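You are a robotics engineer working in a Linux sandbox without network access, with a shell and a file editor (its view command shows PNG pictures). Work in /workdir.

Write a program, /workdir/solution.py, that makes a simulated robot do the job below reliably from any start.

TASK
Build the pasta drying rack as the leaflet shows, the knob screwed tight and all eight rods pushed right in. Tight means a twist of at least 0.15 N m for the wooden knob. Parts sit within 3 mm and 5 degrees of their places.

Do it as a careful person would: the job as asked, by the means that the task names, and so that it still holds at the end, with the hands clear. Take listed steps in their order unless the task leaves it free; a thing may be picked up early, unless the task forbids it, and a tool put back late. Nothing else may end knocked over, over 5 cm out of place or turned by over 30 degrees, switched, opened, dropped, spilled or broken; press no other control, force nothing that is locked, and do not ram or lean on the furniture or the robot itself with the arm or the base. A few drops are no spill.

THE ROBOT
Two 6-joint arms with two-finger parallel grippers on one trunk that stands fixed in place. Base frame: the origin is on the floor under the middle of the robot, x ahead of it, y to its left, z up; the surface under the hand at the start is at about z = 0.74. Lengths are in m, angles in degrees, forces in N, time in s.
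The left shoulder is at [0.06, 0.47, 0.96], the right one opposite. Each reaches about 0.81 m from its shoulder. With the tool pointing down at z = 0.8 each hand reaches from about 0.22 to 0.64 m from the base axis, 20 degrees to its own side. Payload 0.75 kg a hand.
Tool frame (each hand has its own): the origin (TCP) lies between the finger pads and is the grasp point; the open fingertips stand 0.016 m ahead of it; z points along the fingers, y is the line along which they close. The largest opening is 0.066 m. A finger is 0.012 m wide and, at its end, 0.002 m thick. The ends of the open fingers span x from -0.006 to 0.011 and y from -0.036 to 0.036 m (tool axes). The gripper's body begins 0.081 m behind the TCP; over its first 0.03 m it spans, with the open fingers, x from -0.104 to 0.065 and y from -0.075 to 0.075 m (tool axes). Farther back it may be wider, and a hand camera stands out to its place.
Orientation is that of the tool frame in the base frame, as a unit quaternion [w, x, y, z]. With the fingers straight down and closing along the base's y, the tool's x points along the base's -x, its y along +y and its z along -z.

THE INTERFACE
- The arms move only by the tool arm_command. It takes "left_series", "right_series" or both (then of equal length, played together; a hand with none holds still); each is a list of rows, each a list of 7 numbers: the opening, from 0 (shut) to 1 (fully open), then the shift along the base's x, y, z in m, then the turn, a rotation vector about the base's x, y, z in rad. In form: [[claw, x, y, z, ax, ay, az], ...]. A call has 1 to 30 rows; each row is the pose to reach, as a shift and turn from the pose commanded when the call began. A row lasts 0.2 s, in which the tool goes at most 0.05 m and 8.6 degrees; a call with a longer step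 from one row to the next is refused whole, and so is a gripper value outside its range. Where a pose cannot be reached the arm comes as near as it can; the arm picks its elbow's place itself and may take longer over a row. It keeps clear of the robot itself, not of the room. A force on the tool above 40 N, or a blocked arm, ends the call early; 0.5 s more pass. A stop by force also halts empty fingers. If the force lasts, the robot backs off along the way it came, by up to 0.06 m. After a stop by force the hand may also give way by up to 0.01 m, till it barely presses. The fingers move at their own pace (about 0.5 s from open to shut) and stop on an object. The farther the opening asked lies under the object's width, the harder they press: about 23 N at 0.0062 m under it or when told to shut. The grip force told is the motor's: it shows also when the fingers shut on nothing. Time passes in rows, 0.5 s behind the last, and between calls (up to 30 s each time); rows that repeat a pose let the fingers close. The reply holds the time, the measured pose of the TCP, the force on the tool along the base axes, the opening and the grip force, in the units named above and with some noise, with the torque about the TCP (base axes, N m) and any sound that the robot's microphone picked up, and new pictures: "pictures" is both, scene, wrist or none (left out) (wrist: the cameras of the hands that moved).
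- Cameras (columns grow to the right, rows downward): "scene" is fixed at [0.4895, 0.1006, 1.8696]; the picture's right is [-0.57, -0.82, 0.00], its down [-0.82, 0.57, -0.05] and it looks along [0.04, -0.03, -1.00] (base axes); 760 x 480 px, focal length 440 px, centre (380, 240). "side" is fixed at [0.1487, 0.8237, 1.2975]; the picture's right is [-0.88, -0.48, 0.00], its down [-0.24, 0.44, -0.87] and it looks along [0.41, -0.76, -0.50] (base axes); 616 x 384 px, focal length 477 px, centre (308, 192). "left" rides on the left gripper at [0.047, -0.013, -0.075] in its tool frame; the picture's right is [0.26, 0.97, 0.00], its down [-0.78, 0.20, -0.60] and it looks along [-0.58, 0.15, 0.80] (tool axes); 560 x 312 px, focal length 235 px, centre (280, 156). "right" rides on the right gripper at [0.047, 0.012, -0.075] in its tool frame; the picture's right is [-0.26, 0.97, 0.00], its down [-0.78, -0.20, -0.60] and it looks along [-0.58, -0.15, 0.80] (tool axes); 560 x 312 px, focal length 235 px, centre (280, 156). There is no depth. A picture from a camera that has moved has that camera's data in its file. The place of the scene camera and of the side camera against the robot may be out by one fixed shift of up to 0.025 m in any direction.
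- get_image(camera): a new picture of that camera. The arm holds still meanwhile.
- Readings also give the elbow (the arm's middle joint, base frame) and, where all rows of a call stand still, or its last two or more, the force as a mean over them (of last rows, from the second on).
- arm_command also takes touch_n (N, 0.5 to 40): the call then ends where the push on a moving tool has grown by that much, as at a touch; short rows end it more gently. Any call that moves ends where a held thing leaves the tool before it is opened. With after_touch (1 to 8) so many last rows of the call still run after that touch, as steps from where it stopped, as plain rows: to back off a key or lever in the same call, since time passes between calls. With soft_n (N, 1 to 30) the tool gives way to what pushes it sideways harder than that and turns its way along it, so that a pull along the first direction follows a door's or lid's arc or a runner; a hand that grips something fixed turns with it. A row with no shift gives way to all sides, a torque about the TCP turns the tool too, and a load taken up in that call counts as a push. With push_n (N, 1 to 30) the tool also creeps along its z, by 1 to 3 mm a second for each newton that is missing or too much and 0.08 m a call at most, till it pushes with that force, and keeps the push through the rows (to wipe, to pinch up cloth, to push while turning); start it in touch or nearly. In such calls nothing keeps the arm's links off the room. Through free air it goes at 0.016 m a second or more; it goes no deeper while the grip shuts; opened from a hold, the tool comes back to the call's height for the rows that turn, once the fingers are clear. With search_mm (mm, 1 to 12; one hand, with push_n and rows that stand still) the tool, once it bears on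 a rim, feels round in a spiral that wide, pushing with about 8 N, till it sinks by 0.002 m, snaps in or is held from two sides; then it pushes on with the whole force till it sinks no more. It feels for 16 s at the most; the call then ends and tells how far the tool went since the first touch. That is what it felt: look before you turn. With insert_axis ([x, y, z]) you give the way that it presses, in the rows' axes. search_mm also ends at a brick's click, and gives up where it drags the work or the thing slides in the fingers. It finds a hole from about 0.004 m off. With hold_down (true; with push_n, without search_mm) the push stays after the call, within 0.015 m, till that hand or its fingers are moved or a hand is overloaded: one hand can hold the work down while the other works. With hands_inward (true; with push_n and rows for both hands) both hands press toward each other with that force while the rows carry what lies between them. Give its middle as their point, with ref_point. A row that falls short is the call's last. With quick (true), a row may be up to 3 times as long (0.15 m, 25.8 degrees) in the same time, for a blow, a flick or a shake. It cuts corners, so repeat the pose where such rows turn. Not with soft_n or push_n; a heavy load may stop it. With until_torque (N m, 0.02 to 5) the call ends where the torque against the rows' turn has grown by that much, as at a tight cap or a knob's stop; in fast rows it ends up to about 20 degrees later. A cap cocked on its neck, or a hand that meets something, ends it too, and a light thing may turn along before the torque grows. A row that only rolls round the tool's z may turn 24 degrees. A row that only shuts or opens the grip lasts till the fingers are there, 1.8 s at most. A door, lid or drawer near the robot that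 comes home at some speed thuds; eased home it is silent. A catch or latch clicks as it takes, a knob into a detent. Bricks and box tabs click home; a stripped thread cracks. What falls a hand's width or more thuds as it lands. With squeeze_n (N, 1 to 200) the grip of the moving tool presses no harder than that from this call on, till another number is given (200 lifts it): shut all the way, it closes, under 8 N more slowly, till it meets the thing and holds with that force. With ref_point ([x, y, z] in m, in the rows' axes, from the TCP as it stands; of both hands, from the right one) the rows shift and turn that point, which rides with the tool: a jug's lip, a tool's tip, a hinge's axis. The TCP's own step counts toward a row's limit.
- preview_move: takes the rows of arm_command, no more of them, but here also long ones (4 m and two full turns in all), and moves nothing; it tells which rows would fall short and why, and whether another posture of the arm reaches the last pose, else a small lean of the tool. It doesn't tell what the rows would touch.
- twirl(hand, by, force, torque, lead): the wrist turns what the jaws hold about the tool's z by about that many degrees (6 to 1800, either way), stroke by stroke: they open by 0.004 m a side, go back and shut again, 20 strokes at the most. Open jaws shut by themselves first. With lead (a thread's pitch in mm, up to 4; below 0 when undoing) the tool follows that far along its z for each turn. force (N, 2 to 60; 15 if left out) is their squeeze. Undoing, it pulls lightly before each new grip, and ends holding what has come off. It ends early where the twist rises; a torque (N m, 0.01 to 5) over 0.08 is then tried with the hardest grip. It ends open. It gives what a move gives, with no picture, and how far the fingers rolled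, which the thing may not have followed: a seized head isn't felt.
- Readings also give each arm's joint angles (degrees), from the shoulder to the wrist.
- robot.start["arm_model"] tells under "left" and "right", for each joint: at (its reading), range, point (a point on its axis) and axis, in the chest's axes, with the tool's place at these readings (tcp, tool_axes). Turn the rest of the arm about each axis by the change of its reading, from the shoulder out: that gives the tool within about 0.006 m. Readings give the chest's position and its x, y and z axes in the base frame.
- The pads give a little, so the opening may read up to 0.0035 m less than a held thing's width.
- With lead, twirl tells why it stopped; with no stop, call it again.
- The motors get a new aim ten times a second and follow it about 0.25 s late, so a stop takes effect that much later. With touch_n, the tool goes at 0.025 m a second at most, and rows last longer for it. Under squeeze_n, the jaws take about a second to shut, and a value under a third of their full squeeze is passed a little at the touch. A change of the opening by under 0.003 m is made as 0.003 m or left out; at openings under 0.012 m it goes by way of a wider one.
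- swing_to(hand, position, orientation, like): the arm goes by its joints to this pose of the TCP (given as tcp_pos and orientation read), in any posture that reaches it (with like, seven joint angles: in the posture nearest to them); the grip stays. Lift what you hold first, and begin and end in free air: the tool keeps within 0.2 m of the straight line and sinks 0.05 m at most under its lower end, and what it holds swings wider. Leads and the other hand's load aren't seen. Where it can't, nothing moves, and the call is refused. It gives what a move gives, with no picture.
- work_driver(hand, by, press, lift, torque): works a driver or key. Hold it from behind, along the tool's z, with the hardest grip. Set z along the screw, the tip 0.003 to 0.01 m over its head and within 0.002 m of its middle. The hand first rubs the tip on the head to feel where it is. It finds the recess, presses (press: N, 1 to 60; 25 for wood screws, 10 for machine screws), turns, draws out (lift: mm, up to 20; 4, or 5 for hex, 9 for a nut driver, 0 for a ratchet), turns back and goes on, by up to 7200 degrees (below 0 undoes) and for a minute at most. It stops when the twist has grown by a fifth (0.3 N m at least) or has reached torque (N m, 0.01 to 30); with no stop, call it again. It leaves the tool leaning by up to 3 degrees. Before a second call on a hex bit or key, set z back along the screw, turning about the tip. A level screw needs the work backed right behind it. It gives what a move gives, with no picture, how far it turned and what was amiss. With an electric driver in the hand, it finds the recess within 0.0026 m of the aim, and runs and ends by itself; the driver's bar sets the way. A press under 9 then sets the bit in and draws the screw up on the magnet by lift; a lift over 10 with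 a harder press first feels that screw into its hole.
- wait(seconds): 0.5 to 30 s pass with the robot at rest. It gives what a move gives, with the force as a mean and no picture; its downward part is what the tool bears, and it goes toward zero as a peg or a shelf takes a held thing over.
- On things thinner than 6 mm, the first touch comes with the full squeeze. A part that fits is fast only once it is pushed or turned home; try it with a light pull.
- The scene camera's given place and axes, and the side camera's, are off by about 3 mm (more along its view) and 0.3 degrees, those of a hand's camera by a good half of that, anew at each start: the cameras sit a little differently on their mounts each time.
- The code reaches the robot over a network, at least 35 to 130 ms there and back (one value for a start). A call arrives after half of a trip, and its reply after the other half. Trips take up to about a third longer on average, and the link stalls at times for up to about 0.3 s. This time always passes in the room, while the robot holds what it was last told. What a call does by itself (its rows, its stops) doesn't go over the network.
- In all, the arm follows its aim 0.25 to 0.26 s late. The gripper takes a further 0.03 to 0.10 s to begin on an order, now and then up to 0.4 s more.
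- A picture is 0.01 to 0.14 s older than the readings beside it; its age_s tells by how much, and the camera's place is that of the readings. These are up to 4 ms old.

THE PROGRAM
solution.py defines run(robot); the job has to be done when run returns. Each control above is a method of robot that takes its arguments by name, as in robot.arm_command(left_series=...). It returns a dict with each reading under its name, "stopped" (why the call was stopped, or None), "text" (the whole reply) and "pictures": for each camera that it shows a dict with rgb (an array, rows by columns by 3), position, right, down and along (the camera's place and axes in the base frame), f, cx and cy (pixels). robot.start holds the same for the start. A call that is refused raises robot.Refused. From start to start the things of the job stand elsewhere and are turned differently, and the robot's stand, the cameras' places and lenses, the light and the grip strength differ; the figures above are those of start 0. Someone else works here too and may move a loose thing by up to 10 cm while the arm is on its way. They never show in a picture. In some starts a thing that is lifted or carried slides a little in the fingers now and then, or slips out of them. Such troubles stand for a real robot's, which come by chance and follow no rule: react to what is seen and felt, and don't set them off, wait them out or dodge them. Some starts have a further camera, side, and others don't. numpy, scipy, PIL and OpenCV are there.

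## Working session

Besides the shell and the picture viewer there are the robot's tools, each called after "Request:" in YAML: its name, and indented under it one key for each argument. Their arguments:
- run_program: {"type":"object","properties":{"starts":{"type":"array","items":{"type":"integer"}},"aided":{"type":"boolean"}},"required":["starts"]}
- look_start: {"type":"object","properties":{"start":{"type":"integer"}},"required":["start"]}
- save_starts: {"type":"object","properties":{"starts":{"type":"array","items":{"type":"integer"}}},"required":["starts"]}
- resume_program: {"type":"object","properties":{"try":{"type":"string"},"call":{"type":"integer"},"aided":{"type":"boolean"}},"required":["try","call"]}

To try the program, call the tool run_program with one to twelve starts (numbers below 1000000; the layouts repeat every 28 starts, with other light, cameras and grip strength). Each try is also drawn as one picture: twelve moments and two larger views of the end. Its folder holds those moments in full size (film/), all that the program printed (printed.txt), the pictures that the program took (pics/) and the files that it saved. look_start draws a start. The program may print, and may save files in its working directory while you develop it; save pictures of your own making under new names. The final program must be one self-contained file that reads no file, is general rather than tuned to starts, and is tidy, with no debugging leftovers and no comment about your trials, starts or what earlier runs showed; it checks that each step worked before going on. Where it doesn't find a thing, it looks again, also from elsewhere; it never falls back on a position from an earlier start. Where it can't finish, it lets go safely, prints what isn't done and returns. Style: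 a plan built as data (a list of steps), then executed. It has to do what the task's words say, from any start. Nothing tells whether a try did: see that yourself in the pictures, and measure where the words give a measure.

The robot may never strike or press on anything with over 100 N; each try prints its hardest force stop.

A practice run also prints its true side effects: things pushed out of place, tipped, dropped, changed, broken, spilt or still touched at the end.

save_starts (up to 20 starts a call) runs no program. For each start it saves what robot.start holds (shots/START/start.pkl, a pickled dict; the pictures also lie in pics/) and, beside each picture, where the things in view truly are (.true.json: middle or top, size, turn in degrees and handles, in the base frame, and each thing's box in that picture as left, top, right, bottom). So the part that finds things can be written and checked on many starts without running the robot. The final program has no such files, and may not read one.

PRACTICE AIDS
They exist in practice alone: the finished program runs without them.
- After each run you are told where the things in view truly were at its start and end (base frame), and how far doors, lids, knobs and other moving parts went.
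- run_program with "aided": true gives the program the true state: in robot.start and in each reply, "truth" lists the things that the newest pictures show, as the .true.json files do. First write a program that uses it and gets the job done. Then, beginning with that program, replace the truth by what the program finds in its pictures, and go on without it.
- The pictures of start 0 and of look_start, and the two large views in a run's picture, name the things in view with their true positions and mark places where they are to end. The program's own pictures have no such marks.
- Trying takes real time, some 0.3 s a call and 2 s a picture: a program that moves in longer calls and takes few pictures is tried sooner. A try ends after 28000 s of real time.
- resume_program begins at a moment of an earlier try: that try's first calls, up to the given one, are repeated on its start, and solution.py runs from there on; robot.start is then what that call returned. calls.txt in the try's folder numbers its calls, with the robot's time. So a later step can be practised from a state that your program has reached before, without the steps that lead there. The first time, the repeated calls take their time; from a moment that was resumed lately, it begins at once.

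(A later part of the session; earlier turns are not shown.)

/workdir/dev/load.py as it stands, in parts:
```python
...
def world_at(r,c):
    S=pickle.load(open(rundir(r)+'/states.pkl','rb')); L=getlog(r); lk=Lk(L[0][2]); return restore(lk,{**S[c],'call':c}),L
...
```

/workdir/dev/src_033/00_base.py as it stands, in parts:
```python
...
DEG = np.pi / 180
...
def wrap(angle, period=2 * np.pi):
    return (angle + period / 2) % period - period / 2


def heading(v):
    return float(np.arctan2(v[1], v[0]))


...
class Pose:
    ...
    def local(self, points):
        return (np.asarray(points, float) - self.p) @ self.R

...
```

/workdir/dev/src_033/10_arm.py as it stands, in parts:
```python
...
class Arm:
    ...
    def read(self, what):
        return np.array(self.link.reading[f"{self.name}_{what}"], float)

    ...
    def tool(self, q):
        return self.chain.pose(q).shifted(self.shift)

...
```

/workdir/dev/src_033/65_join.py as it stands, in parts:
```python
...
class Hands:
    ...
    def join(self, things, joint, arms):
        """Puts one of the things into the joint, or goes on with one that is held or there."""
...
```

```bash
cd /workdir; grep -n -B4 "entered False" runs/033_start168/notes.txt | cut -c1-420 | head -30; echo; grep -n -B4 "not both" runs/033_start181/notes.txt runs/033_start183/notes.txt | cut -c1-450 | head -30
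```

```text
236-[327] locate ['left', 'right'] 2.0 {'dark hub': (0.8, 325, [0.0, -0.0, -0.0, -0.0, -0.0, 0.1]), 'post': (0.04, 0, [0.0, -0.0, -0.1, -0.2, -0.1, 0.0]), 'spacer': (0.76, 83, [-0.1, 0.0, -0.1, 0.1, -0.2, -0.0]), 'pale hub': (0.78, 128, [-0.1, -0.0, 0.1, -0.0, -0.1, 0.3]), 'foot': (0, 0, [-0.3, 0.4, 0.1, 0.0, -0.0, -0.4])}
237-[327] locate ['left', 'right'] 5.0 {'dark hub': (0.8, 325, [0.0, -0.0, -0.0, 0.0, -0.0, 0.1]), 'post': (0.02, 0, [0.0, -0.0, -0.1, -0.1, -0.1, 0.1]), 'spacer': (0.76, 83, [-0.1, 0.0, 0.1, 0.1, -0.2, 0.0]), 'pale hub': (0.78, 128, [-0.1, -0.0, 0.2, -0.0, -0.1, 0.4]), 'foot': (0, 0, [-0.3, 0.6, 0.1, 0.0, -0.0, -0.5])}
238-[329] locate ['left', 'right'] 2.0 {'dark hub': (0.8, 324, [0.0, 0.0, 0.0, 0.0, -0.0, 0.0]), 'post': (0.5, 0, [0.0, -0.0, -0.0, -0.2, -0.0, 0.0]), 'spacer': (0.76, 80, [-0.1, 0.0, 0.0, 0.1, -0.2, -0.1]), 'pale hub': (0.79, 128, [-0.1, -0.0, 0.1, -0.0, -0.1, 0.4]), 'foot': (0, 0, [-0.5, 0.5, 0.2, 0.0, -0.0, -0.5])}
239-[329] locate ['left', 'right'] 5.0 {'dark hub': (0.8, 324, [0.0, 0.0, 0.0, 0.0, -0.0, 0.0]), 'post': (0, 0, [0.0, -0.0, -0.1, -0.2, -0.0, 0.1]), 'spacer': (0.76, 80, [-0.1, 0.0, 0.2, 0.1, -0.2, -0.0]), 'pale hub': (0.79, 128, [-0.1, -0.0, 0.3, -0.0, -0.1, 0.4]), 'foot': (0, 0, [-0.6, 0.5, 0.1, 0.0, -0.0, -0.6])}
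240:[329] entered False -10.1 1.0 0.2 ([0.322, 0.076, 1.002], -76.0, 0)
--
252-[347] locate ['left', 'right'] 2.0 {'dark hub': (0.79, 320, [0.0, -0.0, -0.0, -0.0, -0.0, 0.0]), 'post': (0.65, 1, [-0.0, 0.0, 0.0, -0.1, 0.1, -0.0]), 'spacer': (0.78, 96, [0.0, -0.1, 0.0, 0.2, 0.1, -0.2]), 'pale hub': (0.79, 126, [-0.0, 0.1, 0.1, -0.1, -0.0, 0.3]), 'foot': (0, 0, [-0.3, 0.1, 0.1, 0.0, 0.0, -0.3])}
253-[347] locate ['left', 'right'] 5.0 {'dark hub': (0.79, 321, [0.0, -0.0, -0.0, -0.0, -0.0, 0.0]), 'post': (0.45, 1, [-0.0, -0.0, 0.0, -0.1, 0.1, 0.0]), 'spacer': (0.78, 96, [0.0, -0.1, 0.1, 0.2, 0.1, -0.1]), 'pale hub': (0.79, 127, [-0.0, 0.1, 0.2, -0.1, 0.0, 0.4]), 'foot': (0, 0, [-0.3, 0.1, 0.0, 0.0, 0.0, -0.4])}
254-[349] locate ['left', 'right'] 2.0 {'dark hub': (0.8, 324, [0.0, -0.0, 0.0, 0.0, -0.0, 0.1]), 'post': (0.8, 2, [-0.0, 0.0, 0.1, -0.1, 0.1, -0.0]), 'spacer': (0.77, 93, [0.0, -0.0, 0.1, 0.2, 0.1, -0.2]), 'pale hub': (0.79, 126, [0.0, 0.1, 0.1, -0.1, 0.0, 0.3]), 'foot': (0, 0, [-0.4, 0.2, 0.2, -0.0, -0.0, -0.3])}
255-[349] locate ['left', 'right'] 5.0 {'dark hub': (0.8, 324, [0.0, -0.0, -0.0, 0.0, -0.0, 0.1]), 'post': (0.78, 2, [-0.0, -0.0, 0.0, -0.1, 0.1, 0.0]), 'spacer': (0.77, 93, [0.0, -0.0, 0.2, 0.2, 0.1, -0.1]), 'pale hub': (0.79, 126, [0.0, 0.1, 0.2, -0.1, 0.0, 0.3]), 'foot': (0, 0, [-0.5, 0.3, 0.1, -0.0, 0.0, -0.4])}
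256:[349] entered False -7.5 0.7 0.1 ([0.322, 0.077, 1.005], -76.0, 0)
--
265-[361] locate ['left', 'right'] 2.0 {'dark hub': (0.8, 324, [-0.0, 0.0, -0.0, -0.1, -0.0, -0.0]), 'post': (0.08, 0, [-0.0, -0.0, -0.0, 0.0, -0.0, -0.2]), 'spacer': (0.75, 87, [-0.0, 0.0, 0.0, 0.0, 0.0, -0.3]), 'pale hub': (0.77, 129, [0.0, 0.0, 0.0, -0.1, 0.1, 0.3]), 'foot': (0, 0, [-0.5, 0.5, 0.0, 0.0, 0.0, -0.4])}
266-[361] locate ['left', 'right'] 5.0 {'dark hub': (0.8, 324, [-0.0, 0.0, -0.0, -0.1, -0.0, -0.0]), 'post': (0.07, 0, [-0.0, -0.0, -0.0, 0.1, -0.0, -0.1]), 'spacer': (0.75, 87, [-0.0, 0.0, 0.1, 0.0, 0.0, -0.3]), 'pale hub': (0.77, 129, [0.0, 0.0, 0.1, -0.1, 0.1, 0.4]), 'foot': (0, 0, [-0.6, 0.6, 0.0, 0.0, 0.0, -0.5])}
267-[363] locate ['left', 'right'] 2.0 {'dark hub': (0.8, 328, [0.0, 0.0, 0.0, -0.1, -0.0, -0.0]), 'post': (0.0, 0, [-0.0, -0.0, 0.0, -0.1, 0.1, -0.2]), 'spacer': (0.75, 83, [0.0, 0.0, 0.1, 0.1, -0.0, -0.3]), 'pale hub': (0.77, 125, [0.0, 0.0, 0.1, -0.1, 0.1, 0.3]), 'foot': (0, 0, [-0.6, 0.3, 0.1, 0.0, -0.0, -0.3])}
268-[363] locate ['left', 'right'] 5.0 {'dark hub': (0.8, 327, [0.0, 0.0, 0.0, -0.0, -0.0, -0.0]), 'post': (0.0, 0, [-0.0, -0.0, -0.0, -0.1, 0.1, -0.1]), 'spacer': (0.75, 83, [0.0, 0.0, 0.2, 0.1, -0.0, -0.2]), 'pale hub': (0.78, 126, [0.0, 0.0, 0.1, -0.1, 0.1, 0.3]), 'foot': (0, 0, [-0.6, 0.3, 0.0, 0.0, -0.0, -0.4])}
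269:[363] entered False -9.1 0.6 0.3 ([0.322, 0.076, 1.003], -76.0, 0)
--
281-[381] locate ['left', 'right'] 2.0 {'dark hub': (0.81, 330, [0.0, 0.0, 0.0, -0.1, -0.1, -0.0]), 'post': (0.51, 1, [-0.0, 0.0, 0.1, 0.2, -0.0, -0.2]), 'spacer': (0.77, 88, [-0.0, 0.1, 0.1, -0.2, -0.1, -0.4]), 'pale hub': (0.77, 125, [0.0, -0.0, 0.1, 0.1, 0.1, 0.4]), 'foot': (0, 0, [-0.3, 0.3, 0.2, 0.0, 0.0, -0.3])}
282-[381] locate ['left', 'right'] 5.0 {'dark hub': (0.81, 330, [0.0, 0.0, 0.0, -0.1, -0.0, -0.0]), 'post': (0.48, 0, [-0.0, 0.0, 0.0, 0.2, -0.0, -0.2]), 'spacer': (0.77, 88, [-0.0, 0.1, 0.2, -0.1, -0.1, -0.4]), 'pale hub': (0.77, 124, [0.0, -0.0, 0.3, 0.1, 0.1, 0.4]), 'foot': (0, 0, [-0.4, 0.4, 0.1, 0.0, 0.0, -0.4])}
283-[383] locate ['left', 'right'] 2.0 {'dark hub': (0.81, 330, [0.0, 0.0, 0.0, -0.1, -0.0, -0.0]), 'post': (0, 0, [-0.0, 0.0, 0.1, 0.1, 0.1, -0.2]), 'spacer': (0.75, 81, [-0.0, 0.1, 0.2, -0.1, -0.2, -0.3]), 'pale hub': (0.77, 124, [0.0, -0.0, 0.1, 0.1, 0.0, 0.4]), 'foot': (0, 0, [-0.3, 0.2, 0.3, 0.0, 0.0, -0.2])}
284-[383] locate ['left', 'right'] 5.0 {'dark hub': (0.81, 330, [0.0, 0.0, 0.0, -0.1, -0.0, -0.0]), 'post': (0, 0, [-0.0, 0.0, 0.0, 0.1, 0.1, -0.2]), 'spacer': (0.75, 81, [-0.0, 0.1, 0.4, -0.1, -0.1, -0.3]), 'pale hub': (0.77, 124, [0.0, -0.0, 0.3, 0.1, 0.1, 0.4]), 'foot': (0, 0, [-0.5, 0.3, 0.1, 0.0, 0.0, -0.3])}
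285:[383] entered False -9.2 0.9 0.0 ([0.324, 0.076, 1.003], -76.0, 0)
--
294-[397] locate ['left', 'right'] 2.0 {'dark hub': (0.79, 321, [0.0, 0.0, -0.0, 0.0, -0.0, 0.0]), 'post': (0.3, 1, [0.0, -0.0, 0.0, -0.1, 0.1, -0.2]), 'spacer': (0.77, 98, [-0.0, 0.0, 0.0, 0.0, 0.0, -0.5]), 'pale hub': (0.79, 129, [0.0, 0.0, 0.1, 0.1, 0.1, 0.3]), 'foot': (0, 0, [-0.0, 0.3, 0.2, -0.0, 0.0, -0.3])}
295-[397] locate ['left', 'right'] 5.0 {'dark hub': (0.79, 321, [0.0, 0.0, -0.0, 0.0, 0.0, 0.0]), 'post': (0.24, 1, [-0.0, -0.0, -0.0, -0.1, 0.1, -0.2]), 'spacer': (0.78, 99, [-0.0, 0.0, 0.2, 0.0, 0.0, -0.4]), 'pale hub': (0.79, 129, [0.0, 0.0, 0.3, 0.1, 0.1, 0.3]), 'foot': (0, 0, [-0.0, 0.3, 0.1, -0.0, 0.0, -0.4])}
296-[399] locate ['left', 'right'] 2.0 {'dark hub': (0.79, 321, [0.0, 0.0, -0.0, -0.0, 0.0, -0.0]), 'post': (0.37, 1, [0.0, -0.0, 0.0, -0.1, 0.1, -0.2]), 'spacer': (0.78, 98, [-0.1, 0.1, 0.1, 0.0, 0.1, -0.4]), 'pale hub': (0.79, 128, [0.0, 0.0, 0.1, 0.1, 0.1, 0.2]), 'foot': (0, 0, [0.1, 0.4, 0.2, -0.0, 0.0, -0.3])}
297-[399] locate ['left', 'right'] 5.0 {'dark hub': (0.79, 322, [0.0, 0.0, -0.0, -0.0, 0.0, -0.0]), 'post': (0.35, 1, [-0.0, -0.0, -0.0, -0.1, 0.1, -0.2]), 'spacer': (0.78, 98, [-0.0, 0.1, 0.3, 0.1, 0.1, -0.4]), 'pale hub': (0.79, 127, [0.0, 0.0, 0.3, 0.1, 0.1, 0.3]), 'foot': (0, 0, [0.0, 0.5, 0.1, -0.0, 0.0, -0.4])}
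298:[399] entered False -7.1 0.9 0.3 ([0.323, 0.077, 1.005], -77.0, 0)
--

runs/033_start181/notes.txt-249-[314] locate ['left', 'right'] 9 {'dark hub': (0.79, 324, [3.8, -0.0, 4.4, -0.2, 0.0, -0.1]), 'post': (0.59, 4, [-0.0, -0.0, 0.0, 0.4, 1.0, -0.2]), 'spacer': (0.8, 68, [0.0, 0.1, 0.2, -0.1, 0.4, -0.5]), 'pale hub': (0.81, 98, [-0.1, -0.1, -0.3, 0.2, -0.3, 0.4]), 'foot': (0, 0, [0.1, 3.4, -0.0, 0.0, -0.0, -0.2])}
runs/033_start181/notes.txt-250-[316] locate ['left', 'right'] 1 {'dark hub': (0.78, 321, [3.8, -0.0, 4.4, -0.2, -0.0, -0.1]), 'post': (0.77, 4, [-0.0, -0.0, -0.0, 0.0, 0.7, -0.3]), 'spacer': (0.8, 69, [0.0, 0.0, 0.1, 0.0, 0.6, -0.8]), 'pale hub': (0.77, 95, [-0.1, -0.1, -0.2, 0.2, 0.0, 0.6]), 'foot': (0, 0, [-0.3, 1.9, -0.1, 0.1, 0.0, -0.1])}
runs/033_start181/notes.txt-251-[316] locate ['left', 'right'] 4 {'dark hub': (0.79, 325, [3.8, -0.0, 4.4, -0.2, -0.0, -0.1]), 'post': (0.64, 3, [-0.0, -0.0, -0.0, 0.1, 1.4, -0.2]), 'spacer': (0.8, 70, [0.0, 0.0, 0.0, 0.0, 0.3, -0.8]), 'pale hub': (0.77, 97, [-0.0, -0.1, -0.3, 0.2, -0.2, 0.6]), 'foot': (0, 0, [-0.5, 4.1, -0.0, 0.0, 0.0, -0.3])}
runs/033_start181/notes.txt-252-[316] locate ['left', 'right'] 9 {'dark hub': (0.79, 325, [3.8, -0.0, 4.4, -0.2, -0.0, -0.1]), 'post': (0.68, 3, [-0.0, -0.0, 0.0, 0.1, 1.5, -0.2]), 'spacer': (0.79, 69, [-0.0, 0.0, -0.0, 0.1, 0.3, -0.8]), 'pale hub': (0.77, 97, [-0.0, -0.1, -0.2, 0.2, -0.2, 0.7]), 'foot': (0, 0, [-0.8, 4.2, -0.0, 0.0, 0.0, -0.3])}
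runs/033_start181/notes.txt:253:[316] TROUBLE the dark hub and its place are not both to be seen 
--
runs/033_start181/notes.txt-287-[352] locate ['left', 'right'] 9 {'dark hub': (0.78, 322, [-0.0, 0.0, 0.0, -0.1, -0.0, -0.0]), 'post': (0.78, 9, [-0.0, -0.0, 0.0, 0.2, 0.2, -0.1]), 'spacer': (0.78, 61, [-0.0, 0.0, 0.1, -0.1, 0.1, 0.1]), 'pale hub': (0.85, 91, [0.0, -0.0, 0.1, 0.1, 0.0, 0.3]), 'foot': (0, 0, [0.2, 1.3, 0.0, 0.0, -0.0, -0.4])}
runs/033_start181/notes.txt-288-[354] locate ['left', 'right'] 1 {'dark hub': (0.78, 325, [-0.0, 0.0, 0.0, -0.1, -0.0, 0.0]), 'post': (0.78, 9, [-0.0, -0.0, 0.1, 0.1, 0.1, -0.2]), 'spacer': (0.79, 59, [-0.1, -0.0, -0.1, -0.0, 0.2, -0.1]), 'pale hub': (0.86, 91, [0.0, -0.0, -0.1, 0.1, 0.1, 0.2]), 'foot': (0, 0, [0.0, 1.0, 0.1, 0.0, -0.0, -0.1])}
runs/033_start181/notes.txt-289-[354] locate ['left', 'right'] 4 {'dark hub': (0.78, 325, [-0.0, 0.0, 0.0, -0.1, -0.0, 0.0]), 'post': (0.72, 7, [-0.0, -0.0, 0.1, 0.1, 0.3, -0.1]), 'spacer': (0.78, 58, [-0.1, -0.0, -0.0, -0.0, 0.2, -0.0]), 'pale hub': (0.85, 91, [0.1, -0.0, -0.0, 0.1, 0.1, 0.3]), 'foot': (0, 0, [-0.0, 1.6, 0.1, 0.0, -0.0, -0.4])}
runs/033_start181/notes.txt-290-[354] locate ['left', 'right'] 9 {'dark hub': (0.78, 325, [-0.0, 0.0, 0.0, -0.1, -0.0, 0.0]), 'post': (0.72, 7, [-0.0, -0.0, 0.0, 0.1, 0.3, -0.1]), 'spacer': (0.79, 59, [-0.1, -0.0, 0.0, -0.0, 0.2, -0.0]), 'pale hub': (0.86, 91, [0.1, -0.0, 0.0, 0.1, 0.0, 0.3]), 'foot': (0, 0, [-0.0, 1.7, 0.0, 0.0, -0.0, -0.4])}
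runs/033_start181/notes.txt:291:[354] TROUBLE the dark hub and its place are not both to be seen 
--
runs/033_start183/notes.txt-180-[228] locate ['left', 'right'] 9 {'dark hub': (0.75, 321, [0.1, 0.1, 0.1, -0.1, -0.2, -0.2]), 'post': (0.73, 6, [0.0, 0.0, -0.0, -0.1, 0.4, -0.0]), 'spacer': (0.73, 90, [-0.0, 0.0, 0.1, -0.1, -0.0, 0.3]), 'pale hub': (0.72, 49, [0.0, -0.0, 0.1, -0.1, 0.2, 0.3]), 'foot': (0, 0, [0.9, 1.3, -0.0, -0.0, -0.0, 0.0])}
runs/033_start183/notes.txt-181-[230] locate ['left', 'right'] 1 {'dark hub': (0.75, 316, [0.1, 0.1, 0.1, -0.2, -0.3, -0.3]), 'post': (0.64, 7, [-0.0, 0.0, -0.1, -0.1, 0.2, -0.0]), 'spacer': (0.72, 91, [-0.0, 0.0, 0.1, 0.0, 0.0, 0.2]), 'pale hub': (0.72, 49, [0.0, 0.0, 0.1, -0.1, 0.1, 0.3]), 'foot': (0, 0, [0.6, 0.7, -0.1, -0.0, -0.0, 0.0])}
runs/033_start183/notes.txt-182-[230] locate ['left', 'right'] 4 {'dark hub': (0.75, 318, [0.1, 0.1, 0.1, -0.2, -0.3, -0.4]), 'post': (0.69, 8, [0.0, 0.0, -0.0, -0.0, 0.4, -0.0]), 'spacer': (0.72, 91, [-0.0, 0.0, 0.1, -0.1, 0.0, 0.3]), 'pale hub': (0.72, 49, [0.0, -0.0, 0.1, -0.1, 0.2, 0.4]), 'foot': (0, 0, [1.1, 1.0, -0.1, -0.0, -0.0, -0.1])}
runs/033_start183/notes.txt-183-[230] locate ['left', 'right'] 9 {'dark hub': (0.75, 316, [0.1, 0.1, 0.1, -0.2, -0.3, -0.3]), 'post': (0.65, 6, [0.0, 0.0, -0.0, -0.0, 0.4, -0.0]), 'spacer': (0.73, 92, [-0.0, 0.0, 0.0, -0.1, 0.0, 0.3]), 'pale hub': (0.72, 49, [0.0, -0.0, 0.0, -0.1, 0.2, 0.4]), 'foot': (0, 0, [1.1, 1.1, -0.0, -0.0, -0.0, -0.1])}
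runs/033_start183/notes.txt:184:[230] TROUBLE the dark hub and its place are not both to be seen 
```

```bash
cd /workdir; cat dev/drags.py; python3 dev/drags.py 033 | cut -c1-260 | head -70
```

```text
exec(open('/workdir/dev/load.py').read())
import re
for d in sorted(glob.glob(f'/workdir/runs/{sys.argv[1]}*')):
    L=getlog(d.split('/')[-1]); out=[]
    for l in open(d+'/notes.txt'):
        m=re.match(r'\[(\d+)\] dragged \[(.*?)\] \[(.*?)\] (.*)',l)
        if m:
            i=int(m[1]); h=[h for h in HANDS if h+'_series' in L[i][1]][0]; r=L[i][2]; q=r[h+'_joint angles']; t=re.search(r'\[(.*?)\]',m[4])
            out.append(f"{i}{h[0]} t{180-q[1]-q[3]-q[5]:.0f} {np.array(m[3].split(),float).round().astype(int).tolist()} F{np.round(r[h+'_ft_force']).astype(int).tolist()}".replace(', ',','))
        elif re.search(r'TROUBLE.*come along|STOP.*(force on|blocked)',l): out.append('!!'+l.split()[1])
    if out and (len(sys.argv)<3 or d[-3:] in sys.argv[2:]): print(d[-3:],' | '.join(out))
168 54l t-0 [-9,-7,4] F[10,-2,13] | 55l t-0 [-10,-8,4] F[-2,9,10] | 56l t0 [-9,-8,4] F[2,4,10] | 57l t-0 [-10,-7,4] F[9,-2,13] | 58l t-2 [-23,-8,-4] F[0,0,3] | 59l t-3 [-26,-5,-15] F[5,-8,-1] | !!TROUBLE | 85l t-0 [-9,-5,4] F[8,0,14] | 86l t-0 [-11,-6,4] F[1,7
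171 103l t12 [-3,-2,5] F[-7,20,9] | 104l t4 [10,10,1] F[18,6,9] | 105l t-0 [-2,2,2] F[3,18,6] | 106l t0 [-1,0,2] F[15,-1,7] | 107l t0 [4,1,2] F[3,13,2] | 108l t5 [2,0,1] F[11,-3,8] | 109l t8 [1,0,1] F[7,1,4] | 110l t12 [1,1,1] F[-2,24,4]
172 57r t13 [-4,-2,-1] F[-3,-10,7] | 58r t6 [2,-3,-2] F[14,3,6] | 59r t-0 [-1,-5,0] F[8,-3,9] | 60r t0 [2,-4,0] F[20,9,12] | 61r t-0 [1,-4,1] F[5,-8,8] | 62r t0 [1,-4,1] F[6,-6,7] | 63r t0 [1,-3,1] F[8,-3,6] | 64r t0 [2,-3,1] F[11,-2,8]
181 52l t0 [-2,3,1] F[13,-1,9] | 53l t0 [-2,4,1] F[8,3,7] | 54l t0 [-1,4,1] F[15,-1,8] | 55l t0 [0,5,1] F[11,3,6] | 56l t1 [-2,0,1] F[11,6,6] | 57l t1 [-6,-1,1] F[8,6,6] | 58l t1 [2,3,0] F[13,5,11] | 59l t0 [1,2,0] F[14,5,11] | 129l t38 [1,2,4] F[-12,11,4] | 1
183 85r t16 [-7,4,3] F[-4,-10,10] | 86r t9 [2,0,3] F[22,6,8] | 87r t0 [5,-6,1] F[25,5,10] | 88r t1 [4,-4,3] F[15,-3,10] | 89r t1 [4,-4,3] F[10,-8,8] | 90r t0 [2,-3,3] F[6,-11,9] | 91r t1 [4,-3,3] F[16,0,9] | 92r t1 [2,-2,3] F[16,0,12]
185 56l t4 [-9,-5,-2] F[13,-4,9] | 57l t-0 [-12,-7,-2] F[9,-5,8] | 58l t0 [-10,-7,-2] F[10,-6,4] | 59l t0 [-11,-8,-2] F[12,-6,4] | 60l t0 [-11,-7,-2] F[13,-12,5] | 61l t-0 [-11,-6,-1] F[11,-9,6] | 62l t0 [-11,-6,-2] F[11,-9,5] | 63l t-0 [-12,-5,-3] F[10,-6,4] 
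187 51r t-2 [-9,3,4] F[4,-2,12] | 52r t-5 [-22,0,-19] F[-1,-4,0] | !!TROUBLE | 77r t6 [-1,-1,1] F[15,5,9] | 78r t1 [2,-1,0] F[20,10,8] | 79r t-2 [-1,-2,0] F[4,-6,6] | 80r t-2 [0,-2,0] F[13,1,7] | 81r t-2 [0,-2,0] F[11,0,8] | 82r t-2 [0,-3,1] F[16,7,8] | 83r t-
189 56r t10 [1,-3,-1] F[5,0,6] | 57r t4 [2,-3,-1] F[14,10,7] | 58r t0 [0,-3,1] F[15,12,9] | 59r t-0 [-1,-3,1] F[2,-4,4] | 60r t0 [-1,-2,1] F[11,9,8] | 61r t0 [-1,-2,1] F[16,13,7] | 62r t0 [-1,-3,1] F[13,11,8] | 63r t0 [-1,-3,2] F[11,10,6]
193 50r t0 [-5,1,0] F[2,-10,5] | 51r t0 [-3,0,0] F[11,-4,5] | 52r t0 [-2,-1,0] F[13,-2,7] | 53r t0 [-2,-1,0] F[9,-6,4] | 54r t0 [-2,-2,0] F[13,-2,8] | 55r t-0 [-5,-1,0] F[5,-10,6] | 56r t0 [-3,-2,0] F[12,0,8] | 57r t0 [-2,-2,0] F[12,-1,7]
195 74l t15 [-3,0,2] F[0,6,8] | 75l t8 [-3,2,2] F[-1,9,7] | 76l t3 [-1,2,2] F[17,-10,10] | 77l t1 [2,2,2] F[20,-11,8] | 78l t1 [1,3,2] F[9,0,8] | 79l t1 [2,2,2] F[13,-5,8] | 80l t1 [2,2,2] F[17,-8,7] | 81l t1 [1,3,2] F[10,0,5]
```

```bash
cd /workdir; for s in 168 185 187; do echo == $s; awk '/STEP bring/,/STEP stand/' runs/033_start$s/notes.txt | grep -v review | cut -c1-200; done
```

```text
== 168
[41] STEP bring the foot within reach 141.1 38
[42] drag left [[0.477, 0.088], [0.457, 0.086], [0.437, 0.084], [0.417, 0.082], [0.398, 0.08], [0.378, 0.078], [0.358, 0.076], [0.338, 0.074], [0.319, 0.072]] []
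[46] locate ['left'] 2 {'foot': (0.95, 128, [-1.1, -0.1, -0.4, 0.1, 0.2, -0.1])}
[50] settle 1 [-0.45  0.75 -0.16]
[52] locate ['left'] 2 {'foot': (0.99, 55, [-0.2, -0.0, -0.3, -0.0, -0.0, -0.1])}
[54] dragged [0.46 0.09 0.74] [-8.7  -6.88  3.97] ([0.481, 0.09, 0.752], 59.0, 0)
[55] dragged [0.44 0.08 0.74] [-10.44  -8.27   3.99] ([0.481, 0.09, 0.752], 59.0, 0)
[56] dragged [0.42 0.08 0.74] [-8.82 -8.03  4.44] ([0.481, 0.09, 0.752], 59.0, 0)
[57] dragged [0.4  0.08 0.74] [-9.7  -6.94  4.29] ([0.481, 0.09, 0.752], 59.0, 0)
[58] dragged [0.38 0.08 0.74] [-23.33  -8.16  -4.26] ([0.481, 0.09, 0.752], 59.0, 0)
[59] dragged [0.36 0.08 0.74] [-26.29  -4.59 -14.83] ([0.481, 0.09, 0.752], 59.0, 0)
[63] locate ['left'] 5 {'foot': (0.13, 18, [-0.2, 0.5, -0.0, -0.0, 0.0, 0.6])}
[63] locate ['left'] 15 {'foot': (0.14, 20, [0.2, 0.9, 0.1, 0.0, -0.0, 1.2])}
[63] TROUBLE the foot did not come along 
[71] search scene [('foot', np.float64(1.85), [0.477, 0.088, 0.74])]
[71] search scene [('foot', np.float64(1.12), [0.477, 0.088, 0.74])]
[71] search scene [('foot', np.float64(1.12), [0.477, 0.088, 0.74])]
[73] search left [('foot', np.float64(1.66), [0.476, 0.088, 0.74])]
[74] drag left [[0.476, 0.088], [0.456, 0.086], [0.437, 0.084], [0.417, 0.082], [0.397, 0.08], [0.378, 0.078], [0.358, 0.076], [0.338, 0.074], [0.319, 0.072]] []
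[77] locate ['left'] 2 {'foot': (0.95, 130, [-0.8, 0.2, -0.5, 0.1, 0.1, -0.1])}
[81] settle 1 [-0.5   0.79 -1.79]
[83] locate ['left'] 2 {'foot': (0.95, 58, [-0.1, 0.6, -0.6, 0.1, 0.0, -0.0])}
[85] dragged [0.46 0.09 0.74] [-8.76 -5.15  4.06] ([0.481, 0.09, 0.752], 59.0, 0)
[86] dragged [0.44 0.08 0.74] [-10.76  -6.27   4.28] ([0.481, 0.09, 0.752], 59.0, 0)
[87] dragged [0.42 0.08 0.74] [-11.2   -6.48   4.3 ] ([0.481, 0.09, 0.752], 59.0, 0)
[88] dragged [0.4  0.08 0.74] [-10.51  -5.     4.56] ([0.481, 0.09, 0.752], 59.0, 0)
[89] dragged [0.38 0.08 0.74] [-24.4   -6.24  -5.56] ([0.481, 0.09, 0.752], 59.0, 0)
[90] dragged [0.36 0.08 0.74] [-25.75  -1.37 -14.79] ([0.481, 0.09, 0.752], 59.0, 0)
[94] locate ['left'] 5 {'foot': (0.11, 15, [-0.2, 0.9, 0.0, 0.0, -0.0, -0.0])}
[94] locate ['left'] 15 {'foot': (0.11, 16, [-0.3, 0.6, 0.0, -0.0, -0.0, -0.3])}
[94] TROUBLE the foot did not come along 
[102] search scene [('foot', np.float64(1.83), [0.476, 0.088, 0.74])]
[102] search scene [('foot', np.float64(1.11), [0.476, 0.088, 0.74])]
[102] search scene [('foot', np.float64(1.11), [0.476, 0.088, 0.74])]
[104] search left [('foot', np.float64(1.7), [0.476, 0.087, 0.74])]
[105] drag left [[0.476, 0.087], [0.444, 0.072], [0.412, 0.056], [0.379, 0.04], [0.347, 0.024], [0.34, 0.036], [0.333, 0.048], [0.326, 0.06], [0.319, 0.072]] []
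[108] locate ['left'] 2 {'foot': (0.95, 130, [-0.5, 0.7, -0.6, 0.0, 0.2, -0.1])}
[110] settle 0 [-0.41  0.77  2.34]
[112] locate ['left'] 2 {'foot': (0.95, 61, [-1.1, 0.4, 0.1, -0.1, 0.0, -0.1])}
[114] dragged [0.44 0.07 0.74] [-2.64  0.23  1.86] ([0.45, 0.08, 0.752], 59.0, 0)
[115] dragged [0.41 0.06 0.74] [-0.7   2.55  1.69] ([0.419, 0.066, 0.752], 58.0, 0)
[116] dragged [0.38 0.04 0.74] [-1.33  2.32  1.92] ([0.387, 0.05, 0.752], 58.0, 0)
[117] dragged [0.35 0.02 0.74] [0.1  1.33 1.83] ([0.356, 0.034, 0.752], 58.0, 0)
[118] dragged [0.34 0.04 0.74] [1.32 5.43 0.79] ([0.347, 0.045, 0.752], 58.0, 0)
[119] dragged [0.33 0.05 0.74] [1.97 5.3  0.88] ([0.339, 0.054, 0.752], 58.0, 0)
[120] dragged [0.33 0.06 0.74] [2.15 4.84 1.22] ([0.331, 0.064, 0.752], 58.0, 0)
[121] dragged [0.32 0.07 0.74] [1.19 4.13 1.25] ([0.323, 0.075, 0.752], 58.0, 0)
[125] locate ['left'] 5 {'foot': (0.97, 140, [-2.3, -3.9, 0.9, -0.0, -0.0, -0.3])}
[128] CHECKPOINT bring the foot within reach 128
[128] STEP stand the post in the foot 340.7 70
== 185
[41] STEP bring the foot within reach 141.3 37
[42] drag left [[0.531, 0.082], [0.507, 0.083], [0.483, 0.083], [0.459, 0.083], [0.435, 0.084], [0.411, 0.084], [0.387, 0.085], [0.363, 0.085], [0.339, 0.086]] []
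[46] locate ['left'] 2 {'foot': (0.95, 126, [-0.1, 0.2, -0.7, 0.2, 0.1, 0.1])}
[52] settle 2 [-0.47  0.55 -2.4 ]
[54] locate ['left'] 2 {'foot': (0.58, 36, [7.4, 13.8, -0.8, 0.0, -0.1, -1.9])}
[54] locate ['left'] 5 {'foot': (0.58, 36, [7.4, 13.8, -0.7, 0.0, -0.0, -1.9])}
[56] dragged [0.51 0.08 0.74] [-8.99 -4.58 -1.58] ([0.45, 0.144, 0.752], 141.0, 0)
[57] dragged [0.48 0.08 0.74] [-12.17  -7.06  -2.06] ([0.433, 0.15, 0.752], 136.0, 0)
[58] dragged [0.46 0.08 0.74] [-10.43  -7.32  -2.08] ([0.42, 0.156, 0.752], 132.0, 0)
[59] dragged [0.43 0.08 0.74] [-11.    -7.5   -2.49] ([0.406, 0.162, 0.752], 127.0, 0)
[60] dragged [0.41 0.08 0.74] [-11.3   -7.    -1.83] ([0.394, 0.167, 0.752], 122.0, 0)
[61] dragged [0.39 0.08 0.74] [-10.58  -6.19  -1.4 ] ([0.384, 0.172, 0.752], 117.0, 0)
[62] dragged [0.36 0.09 0.74] [-10.92  -5.82  -1.79] ([0.376, 0.176, 0.752], 113.0, 0)
[63] dragged [0.34 0.09 0.74] [-12.48  -4.52  -2.56] ([0.369, 0.18, 0.752], 108.0, 0)
[67] locate ['left'] 5 {'foot': (0.13, 19, [0.4, 13.9, -0.1, -0.0, 0.0, -1.0])}
[67] locate ['left'] 15 {'foot': (0.11, 16, [-0.8, -0.4, 0.1, -0.0, -0.0, -0.1])}
[67] TROUBLE the foot did not come along 
[75] search scene [('foot', np.float64(1.94), [0.366, 0.185, 0.74])]
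[75] search scene [('foot', np.float64(1.2), [0.366, 0.185, 0.74])]
[75] search scene [('foot', np.float64(1.2), [0.366, 0.185, 0.74])]
[77] search left [('foot', np.float64(1.54), [0.366, 0.184, 0.74])]
[78] CHECKPOINT bring the foot within reach 78
[78] STEP stand the post in the foot 225.4 53
== 187
[40] STEP bring the foot within reach 137.9 36
[41] drag right [[0.442, -0.038], [0.427, -0.043], [0.411, -0.047], [0.396, -0.051], [0.38, -0.055], [0.365, -0.059], [0.35, -0.063], [0.334, -0.067], [0.319, -0.072]] []
[45] locate ['right'] 2 {'foot': (0.97, 142, [-1.8, -1.0, -1.1, 0.2, 0.1, 0.1])}
[47] settle 0 [-0.54  0.19 -0.05]
[49] locate ['right'] 2 {'foot': (0.58, 40, [2.3, -6.0, -0.3, -0.0, -0.0, 0.6])}
[49] locate ['right'] 5 {'foot': (0.63, 41, [6.2, -4.6, -0.3, 0.0, -0.0, 0.6])}
[51] dragged [ 0.43 -0.04  0.74] [-8.96  2.8   3.64] ([0.498, -0.027, 0.752], 21.0, 0)
[52] dragged [ 0.41 -0.05  0.74] [-22.49  -0.27 -19.09] ([0.498, -0.027, 0.752], 21.0, 0)
[56] locate ['right'] 5 {'foot': (0.46, 76, [27.6, -8.4, 0.3, 0.1, -0.1, 0.1])}
[56] locate ['right'] 15 {'foot': (0.3, 73, [82.9, 13.9, -0.8, 0.1, -0.1, -0.1])}
[56] TROUBLE the foot did not come along 
[64] search scene [('foot', np.float64(1.82), [0.496, -0.025, 0.74])]
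[64] search scene [('foot', np.float64(1.09), [0.496, -0.025, 0.74])]
[64] search scene [('foot', np.float64(1.09), [0.496, -0.025, 0.74])]
[67] search right [('foot', np.float64(1.76), [0.495, -0.025, 0.74])]
[68] drag right [[0.495, -0.025], [0.473, -0.031], [0.451, -0.037], [0.429, -0.043], [0.407, -0.048], [0.385, -0.054], [0.363, -0.06], [0.341, -0.066], [0.319, -0.072]] []
[71] locate ['right'] 2 {'foot': (0.97, 137, [-0.3, -0.1, -0.8, 0.1, 0.1, 0.2])}
[73] settle 0 [-0.14  0.27 -0.36]
[75] locate ['right'] 2 {'foot': (0.96, 67, [-0.4, -0.2, -0.3, 0.1, -0.0, -0.0])}
[77] dragged [ 0.47 -0.03  0.74] [-0.98 -1.24  1.3 ] ([0.475, -0.035, 0.752], 21.0, 0)
[78] dragged [ 0.45 -0.04  0.74] [ 1.82 -1.36  0.2 ] ([0.456, -0.041, 0.752], 20.0, 0)
[79] dragged [ 0.43 -0.04  0.74] [-1.18 -2.    0.24] ([0.432, -0.049, 0.752], 20.0, 0)
[80] dragged [ 0.41 -0.05  0.74] [-0.37 -2.09  0.13] ([0.411, -0.056, 0.752], 20.0, 0)
[81] dragged [ 0.38 -0.05  0.74] [-0.44 -2.35  0.15] ([0.389, -0.063, 0.752], 20.0, 0)
[82] dragged [ 0.36 -0.06  0.74] [ 0.32 -2.65  0.53] ([0.368, -0.069, 0.752], 20.0, 0)
[83] dragged [ 0.34 -0.07  0.74] [-0.07 -3.11  0.43] ([0.346, -0.076, 0.752], 21.0, 0)
[84] dragged [ 0.32 -0.07  0.74] [ 0.81 -3.11  0.62] ([0.325, -0.081, 0.752], 21.0, 0)
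[88] locate ['right'] 5 {'foot': (0.98, 153, [2.0, -5.3, 0.4, 0.1, 0.1, 0.1])}
[91] CHECKPOINT bring the foot within reach 91
[91] STEP stand the post in the foot 254.1 55
```

```bash
cd /workdir; cat > dev/t33.py <<'EOF'
exec(open('/workdir/dev/load.py').read())
import re
for d in sorted(glob.glob(f'/workdir/runs/033*')):
    if not os.path.isdir(d): continue
    S=pickle.load(open(d+'/servo.pkl','rb')); ST=pickle.load(open(d+'/states.pkl','rb')); c=min(ST); W,L=world_at(d.split('/')[-1],c)
    by={s[0]:s for s in S}; prev=-9
    for l in open(d+'/notes.txt'):
        m=re.match(r'\[(\d+)\] dragged \[(.*?)\] \[(.*?)\] (.*)',l)
        if m:
            i=int(m[1])
            if i>prev+1:
                out=[]
                for j in range(i-4,i+2):
                    if j in by:
                        _,h,free,path,n,way,turned,q,force,*_=by[j]; a=W.arms[h]; P,T=a.tool(q),a.tool(path[-1])
                        out.append(f"{j}:{(T.local(P.p)*1e3).round(1).tolist()} F{force[2]:.0f}")
                t=re.findall(r'[-\d.]+',m[4])
                print(d[-3:],'tilt',round(180-T.lean/DEG),'rel yaw',round(wrap(heading(T.R[:,1])-float(t[3])*DEG,np.pi/2)/DEG) if t else None,' '.join(out))
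            prev=i
EOF
python3 dev/t33.py
```

```text
168 tilt 0 rel yaw -15 50:[0.8, 0.2, 0.2] F0 51:[1.1, -0.8, -4.3] F0 53:[0.5, -1.0, -4.2] F-10 54:[1.5, -11.0, -4.0] F-10 55:[1.4, -13.2, -4.0] F-10
168 tilt 0 rel yaw -15 81:[0.9, 0.2, 1.8] F0 82:[1.3, 0.1, -4.4] F0 84:[0.2, 0.7, -4.5] F-10 85:[2.7, -9.8, -4.1] F-10 86:[3.0, -12.1, -4.3] F-10
168 tilt 0 rel yaw -19 110:[0.8, 0.3, -2.3] F0 111:[0.9, 1.0, -4.3] F0 113:[0.0, 1.0, -2.6] F-10 114:[2.0, -1.7, -1.9] F-10 115:[2.4, 1.1, -1.7] F-10
168 tilt 24 rel yaw -42 209:[2.5, -1.0, 1.7] F0 210:[-2.3, 0.0, 0.1] F0 212:[-2.0, 0.1, -0.1] F-4 213:[0.6, 1.2, -0.8] F-4 214:[1.3, 1.0, 0.2] F-4
171 tilt 4 rel yaw -5 99:[0.0, -0.8, -0.4] F0 100:[-3.9, -0.3, -5.1] F0 102:[-2.0, -0.3, -1.5] F-10 103:[-0.3, -4.0, -5.0] F-10 104:[0.4, 14.6, -1.3] F-10
172 tilt 6 rel yaw -44 53:[-0.3, 0.1, -1.5] F0 54:[-0.5, -1.2, 0.5] F0 56:[-0.5, -1.4, 0.4] F-10 57:[4.3, 1.0, 0.3] F-10 58:[0.7, -3.7, 2.3] F-10
181 tilt 0 rel yaw 42 48:[-0.4, 0.8, -1.2] F0 49:[1.3, 0.8, 0.4] F0 51:[1.3, 0.2, 0.7] F-10 52:[3.2, 1.1, -1.1] F-10 53:[3.8, 2.2, -1.0] F-10
181 tilt 30 rel yaw -29 125:[-1.1, 0.5, -0.5] F0 126:[-4.2, 1.0, -1.0] F0 128:[-3.2, 1.0, -0.8] F-4 129:[-1.4, 2.4, -3.4] F-4 130:[0.8, 1.8, -2.8] F-4
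183 tilt 8 rel yaw 9 81:[-0.7, 0.1, -2.0] F0 82:[-1.9, -0.3, -1.9] F0 84:[-1.7, -0.5, -2.6] F-10 85:[2.2, 6.8, -4.2] F-10 86:[-2.5, -1.3, -2.4] F-10
185 tilt 0 rel yaw -3 52:[1.0, 0.1, 2.3] F0 53:[0.0, -0.2, -1.1] F0 55:[0.8, -0.0, 1.3] F-10 56:[3.9, -9.4, 1.3] F-10 57:[4.2, -13.4, 2.1] F-10
187 tilt 0 rel yaw 29 47:[0.2, 0.5, 0.0] F0 48:[0.3, 0.2, -4.3] F0 50:[-0.8, 0.2, -4.7] F-10 51:[3.7, 8.6, -3.6] F-10 52:[14.6, 17.1, 19.1] F-10
187 tilt 2 rel yaw 27 73:[-0.0, 0.3, 0.4] F0 74:[-1.3, 0.4, -6.1] F0 76:[-0.6, -0.7, -2.7] F-10 77:[1.4, -0.1, -1.5] F-10 78:[-0.2, -2.3, -0.2] F-10
189 tilt 4 rel yaw -39 52:[-0.1, 0.9, -1.3] F0 53:[-0.5, 0.5, -1.1] F0 55:[-0.4, 0.4, -0.9] F-10 56:[2.2, -2.4, 0.3] F-10 57:[1.3, -3.7, 0.5] F-10
193 tilt 0 rel yaw -44 46:[-0.2, 0.8, 0.2] F0 47:[0.1, 0.4, -0.2] F0 49:[0.3, -0.2, 0.7] F-10 50:[2.9, 4.6, -0.0] F-10 51:[2.2, 2.2, 0.1] F-10
195 tilt 8 rel yaw 24 70:[-0.6, 0.4, -0.1] F0 71:[-3.5, 0.3, -5.4] F0 73:[-1.3, 0.2, -3.5] F-10 74:[1.8, -2.4, -2.5] F-10 75:[2.6, -0.9, -2.7] F-10
```

```bash
cd /workdir; grep -B3 -m1 "^\[213\] dragged" runs/033_start168/notes.txt | cut -c1-200; grep -B3 -m1 "^\[129\] dragged" runs/033_start181/notes.txt | cut -c1-200; echo; awk '/STEP slide the spacer/,/STEP slide the dark/' runs/033_start170/notes.txt | grep -v "review\|locate\|settle" | cut -c1-200 | head -90
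```

```text
[201] locate ['left'] 2 {'pale hub': (0.81, 133, [-1.3, 0.7, -0.7, 0.0, 0.1, 0.3])}
[209] settle 3 [-1.36 -0.32 -2.82]
[211] locate ['left'] 2 {'pale hub': (0.7, 160, [-0.4, 0.2, -0.4, 0.1, 0.1, 0.6])}
[213] dragged [0.65 0.12 0.74] [-0.15  1.46  0.38] ([0.65, 0.121, 0.753], -169.0, 0)
[125] settle 1 [0.55 0.17 1.15]
[127] locate ['left'] 2 {'pale hub': (0.67, 147, [0.4, -0.6, 0.1, -0.1, -0.6, 0.9])}
[127] locate ['left'] 5 {'pale hub': (0.67, 148, [0.4, -0.6, 0.1, -0.1, -0.6, 0.9])}
[129] dragged [0.61 0.01 0.74] [0.8  2.43 3.54] ([0.604, 0.009, 0.753], 80.0, 0)

[125] STEP slide the spacer onto the post 305.9 59
[126] fetch spacer 2.7 right [-6.13 -0.   20.95] 50
[134] closed spacer 27.0 33.4 [-0.52 -0.41 -1.13] ([0.642, -0.374, 0.751], 167.0, 0)
[136] CHECKPOINT spacer picked 136
[138] vantage left 1.2 ([0.0, 0.0], False, 21, 192, 0.0)
[142] misfit 21.5 3.1 0.4 67 ([0.376, 0.1, 1.033], -177.0, 1) ([0.376, 0.097, 0.88], -179.0, 0)
[149] misfit 6.5 2.2 1.1 51 ([0.377, 0.102, 1.018], -178.0, 2) ([0.376, 0.097, 0.88], -179.0, 0)
[153] misfit 2.1 1.5 0.2 47 ([0.375, 0.099, 1.014], -178.0, 1) ([0.376, 0.097, 0.88], -179.0, 0)
[159] misfit 4.5 1.1 0.6 50 ([0.376, 0.101, 1.016], -178.0, 1) ([0.376, 0.097, 0.88], -179.0, 0)
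[160] enter 1 True 0.8 0.9 1.0 ([0.375, 0.1, 1.012], -178.0, 1)
[161] enter 2 True 0.8 0.3 2.3 ([0.376, 0.099, 1.012], 180.0, 1)
[162] enter 3 True 0.8 0.7 0.8 ([0.375, 0.099, 1.012], -178.0, 1)
[163] enter 4 True 0.8 2.1 2.2 ([0.377, 0.101, 1.012], -176.0, 1)
[164] enter 5 True 0.8 0.2 2.3 ([0.375, 0.099, 1.012], 180.0, 1)
[165] enter 6 True 0.7 1.6 0.9 ([0.377, 0.1, 1.012], -178.0, 1)
[169] misfit 17.2 2.3 2.7 62 ([0.376, 0.1, 1.028], -176.0, 1) ([0.377, 0.097, 0.88], -179.0, 0)
[172] misfit 3.3 1.4 0.9 48 ([0.376, 0.101, 1.016], -178.0, 0) ([0.377, 0.097, 0.88], -179.0, 0)
[180] misfit 3.1 0.9 0.9 48 ([0.376, 0.1, 1.015], -178.0, 0) ([0.377, 0.097, 0.88], -179.0, 0)
[181] enter 1 True 0.6 0.8 1.0 ([0.376, 0.1, 1.012], -178.0, 2)
[182] enter 2 True 0.8 0.7 2.5 ([0.376, 0.098, 1.012], 179.0, 2)
[183] enter 3 True 0.7 0.7 0.8 ([0.375, 0.099, 1.012], -179.0, 1)
[184] enter 4 True 0.6 0.9 1.8 ([0.376, 0.1, 1.012], -177.0, 1)
[185] enter 5 True 0.7 0.8 2.6 ([0.376, 0.1, 1.012], 179.0, 2)
[186] enter 6 True 0.4 1.0 1.0 ([0.377, 0.099, 1.012], -179.0, 2)
[190] misfit 15.3 4.6 1.6 60 ([0.376, 0.099, 1.027], -177.0, 1) ([0.377, 0.096, 0.88], -179.0, 0)
[197] misfit 16.0 6.5 1.2 61 ([0.376, 0.104, 1.026], -178.0, 1) ([0.376, 0.097, 0.88], -179.0, 0)
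[205] misfit 1.1 1.9 3.1 46 ([0.376, 0.098, 1.012], -179.0, 2) ([0.376, 0.097, 0.88], -179.0, 0)
[209] misfit 1.6 2.6 0.3 47 ([0.376, 0.099, 1.013], -180.0, 0) ([0.376, 0.097, 0.88], -179.0, 0)
[216] enter 1 True 1.1 1.8 1.2 ([0.377, 0.102, 1.012], -180.0, 2)
[217] enter 2 True 0.9 1.2 2.4 ([0.376, 0.1, 1.012], 178.0, 1)
[218] enter 3 True 0.8 1.4 1.0 ([0.377, 0.1, 1.012], -180.0, 1)
[219] enter 4 True 0.9 1.3 2.0 ([0.377, 0.101, 1.012], -178.0, 1)
[220] enter 5 True 1.0 1.1 2.6 ([0.375, 0.1, 1.012], 178.0, 1)
[221] enter 6 True 1.0 1.5 0.9 ([0.377, 0.101, 1.012], -180.0, 1)
[225] misfit 15.9 2.4 2.5 61 ([0.377, 0.101, 1.026], -178.0, 0) ([0.377, 0.097, 0.88], -179.0, 0)
[230] misfit 1.3 2.8 0.5 46 ([0.376, 0.098, 1.013], -180.0, 1) ([0.377, 0.097, 0.88], -179.0, 0)
[236] misfit 1.3 0.5 0.3 46 ([0.376, 0.1, 1.013], -179.0, 1) ([0.377, 0.097, 0.88], -179.0, 0)
[237] enter 1 True 0.3 1.9 1.1 ([0.378, 0.101, 1.012], 180.0, 1)
[238] enter 2 True 0.2 0.8 2.4 ([0.377, 0.1, 1.012], 178.0, 1)
[239] enter 3 True 0.1 1.0 0.7 ([0.376, 0.099, 1.012], 180.0, 1)
[240] enter 4 True 0.1 0.6 2.0 ([0.376, 0.101, 1.012], -178.0, 1)
[241] enter 5 True 0.2 0.9 2.4 ([0.377, 0.1, 1.012], 178.0, 1)
[242] enter 6 True 0.2 2.1 0.5 ([0.376, 0.099, 1.012], -180.0, 1)
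[246] misfit 17.3 3.1 1.7 62 ([0.377, 0.102, 1.029], -178.0, 1) ([0.377, 0.097, 0.88], -179.0, 0)
[253] misfit 14.4 1.3 1.2 59 ([0.377, 0.104, 1.026], -180.0, 1) ([0.377, 0.098, 0.88], -179.0, 0)
[261] misfit -1.0 1.8 9.6 44 ([0.375, 0.103, 1.01], -180.0, 10) ([0.376, 0.098, 0.88], -180.0, 0)
[268] misfit 15.4 1.7 5.7 60 ([0.375, 0.103, 1.026], 180.0, 2) ([0.377, 0.097, 0.88], -180.0, 0)
[274] enter 1 True 1.8 1.8 1.0 ([0.377, 0.1, 1.013], -180.0, 5)
[275] enter 2 True 1.8 0.1 2.2 ([0.376, 0.099, 1.013], 179.0, 5)
[276] enter 3 True 1.4 1.2 0.9 ([0.377, 0.099, 1.013], -180.0, 5)
[277] enter 4 True 1.3 1.3 1.8 ([0.377, 0.1, 1.013], -178.0, 5)
[278] enter 5 True 1.5 1.0 2.3 ([0.375, 0.099, 1.013], 178.0, 5)
[279] enter 6 True 1.4 1.4 0.9 ([0.377, 0.099, 1.013], 180.0, 5)
[281] TROUBLE the spacer does not go in 
[289] CHECKPOINT spacer picked 289
[291] vantage left 1.9 ([0.1, 0.0], False, 22, 192, 0.0)
[296] misfit 22.9 2.3 2.3 68 ([0.375, 0.099, 1.033], -180.0, 3) ([0.377, 0.097, 0.88], -179.0, 0)
[303] misfit 2.7 1.1 0.4 48 ([0.375, 0.1, 1.013], -179.0, 1) ([0.377, 0.097, 0.88], -179.0, 0)
[311] misfit 2.6 1.4 0.6 48 ([0.377, 0.099, 1.013], -179.0, 3) ([0.377, 0.097, 0.88], -179.0, 0)
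[319] misfit 2.3 1.6 0.5 47 ([0.377, 0.099, 1.013], -179.0, 4) ([0.377, 0.097, 0.88], -179.0, 0)
[324] enter 1 True 1.9 1.4 1.1 ([0.377, 0.101, 1.013], 180.0, 5)
[325] enter 2 True 1.5 0.4 2.3 ([0.376, 0.1, 1.013], 178.0, 5)
[326] enter 3 True 1.6 2.2 1.1 ([0.378, 0.1, 1.013], -180.0, 5)
[327] enter 4 True 1.8 3.2 1.9 ([0.379, 0.101, 1.013], -178.0, 5)
[330] misfit 11.0 2.9 3.5 56 ([0.379, 0.101, 1.022], -178.0, 4) ([0.377, 0.097, 0.88], -179.0, 0)
[333] misfit 3.6 1.4 0.3 49 ([0.376, 0.102, 1.015], 180.0, 1) ([0.377, 0.097, 0.88], -179.0, 0)
[341] misfit 6.1 1.3 0.2 51 ([0.377, 0.1, 1.017], 180.0, 1) ([0.377, 0.097, 0.88], -179.0, 0)
[349] misfit 2.9 0.3 0.1 48 ([0.376, 0.102, 1.015], -180.0, 1) ([0.377, 0.098, 0.88], -179.0, 0)
[350] enter 1 True 0.4 1.7 0.8 ([0.377, 0.102, 1.012], -180.0, 2)
[351] enter 2 True 0.2 1.4 2.5 ([0.378, 0.101, 1.012], 178.0, 2)
[352] enter 3 True 0.2 1.5 0.8 ([0.378, 0.101, 1.012], -180.0, 2)
[353] enter 4 True 0.1 1.9 2.0 ([0.378, 0.102, 1.012], -178.0, 1)
[354] enter 5 True 0.2 0.5 2.4 ([0.376, 0.101, 1.012], 178.0, 2)
[355] enter 6 True 0.1 1.8 0.8 ([0.378, 0.101, 1.012], -180.0, 2)
[359] misfit 15.0 2.7 1.9 60 ([0.379, 0.102, 1.026], -178.0, 1) ([0.377, 0.097, 0.88], -179.0, 0)
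[362] misfit 3.8 1.3 0.2 49 ([0.376, 0.101, 1.015], -180.0, 1) ([0.377, 0.097, 0.88], -179.0, 0)
[366] misfit 2.7 0.8 0.2 48 ([0.377, 0.099, 1.014], -180.0, 1) ([0.377, 0.097, 0.88], -179.0, 0)
[367] enter 1 True -8.2 0.9 0.1 ([0.377, 0.098, 1.003], -180.0, 1)
[370] entered True -10.1 4.1 1.0 ([0.377, 0.098, 1.002], -180.0, 1)
[372] pushed 5 [-1.01  1.33  0.18] ([0.378, 0.1, 0.966], -180.0, 0)
[377] shortfall spacer [0.01 0.27 0.57] True ([0.377, 0.097, 0.966], -180.0, 0) ([0.377, 0.097, 0.88], -180.0, 0)
[377] CHECKPOINT slide the spacer onto the post 377
[377] STEP slide the dark hub onto the post 751.2 112
```

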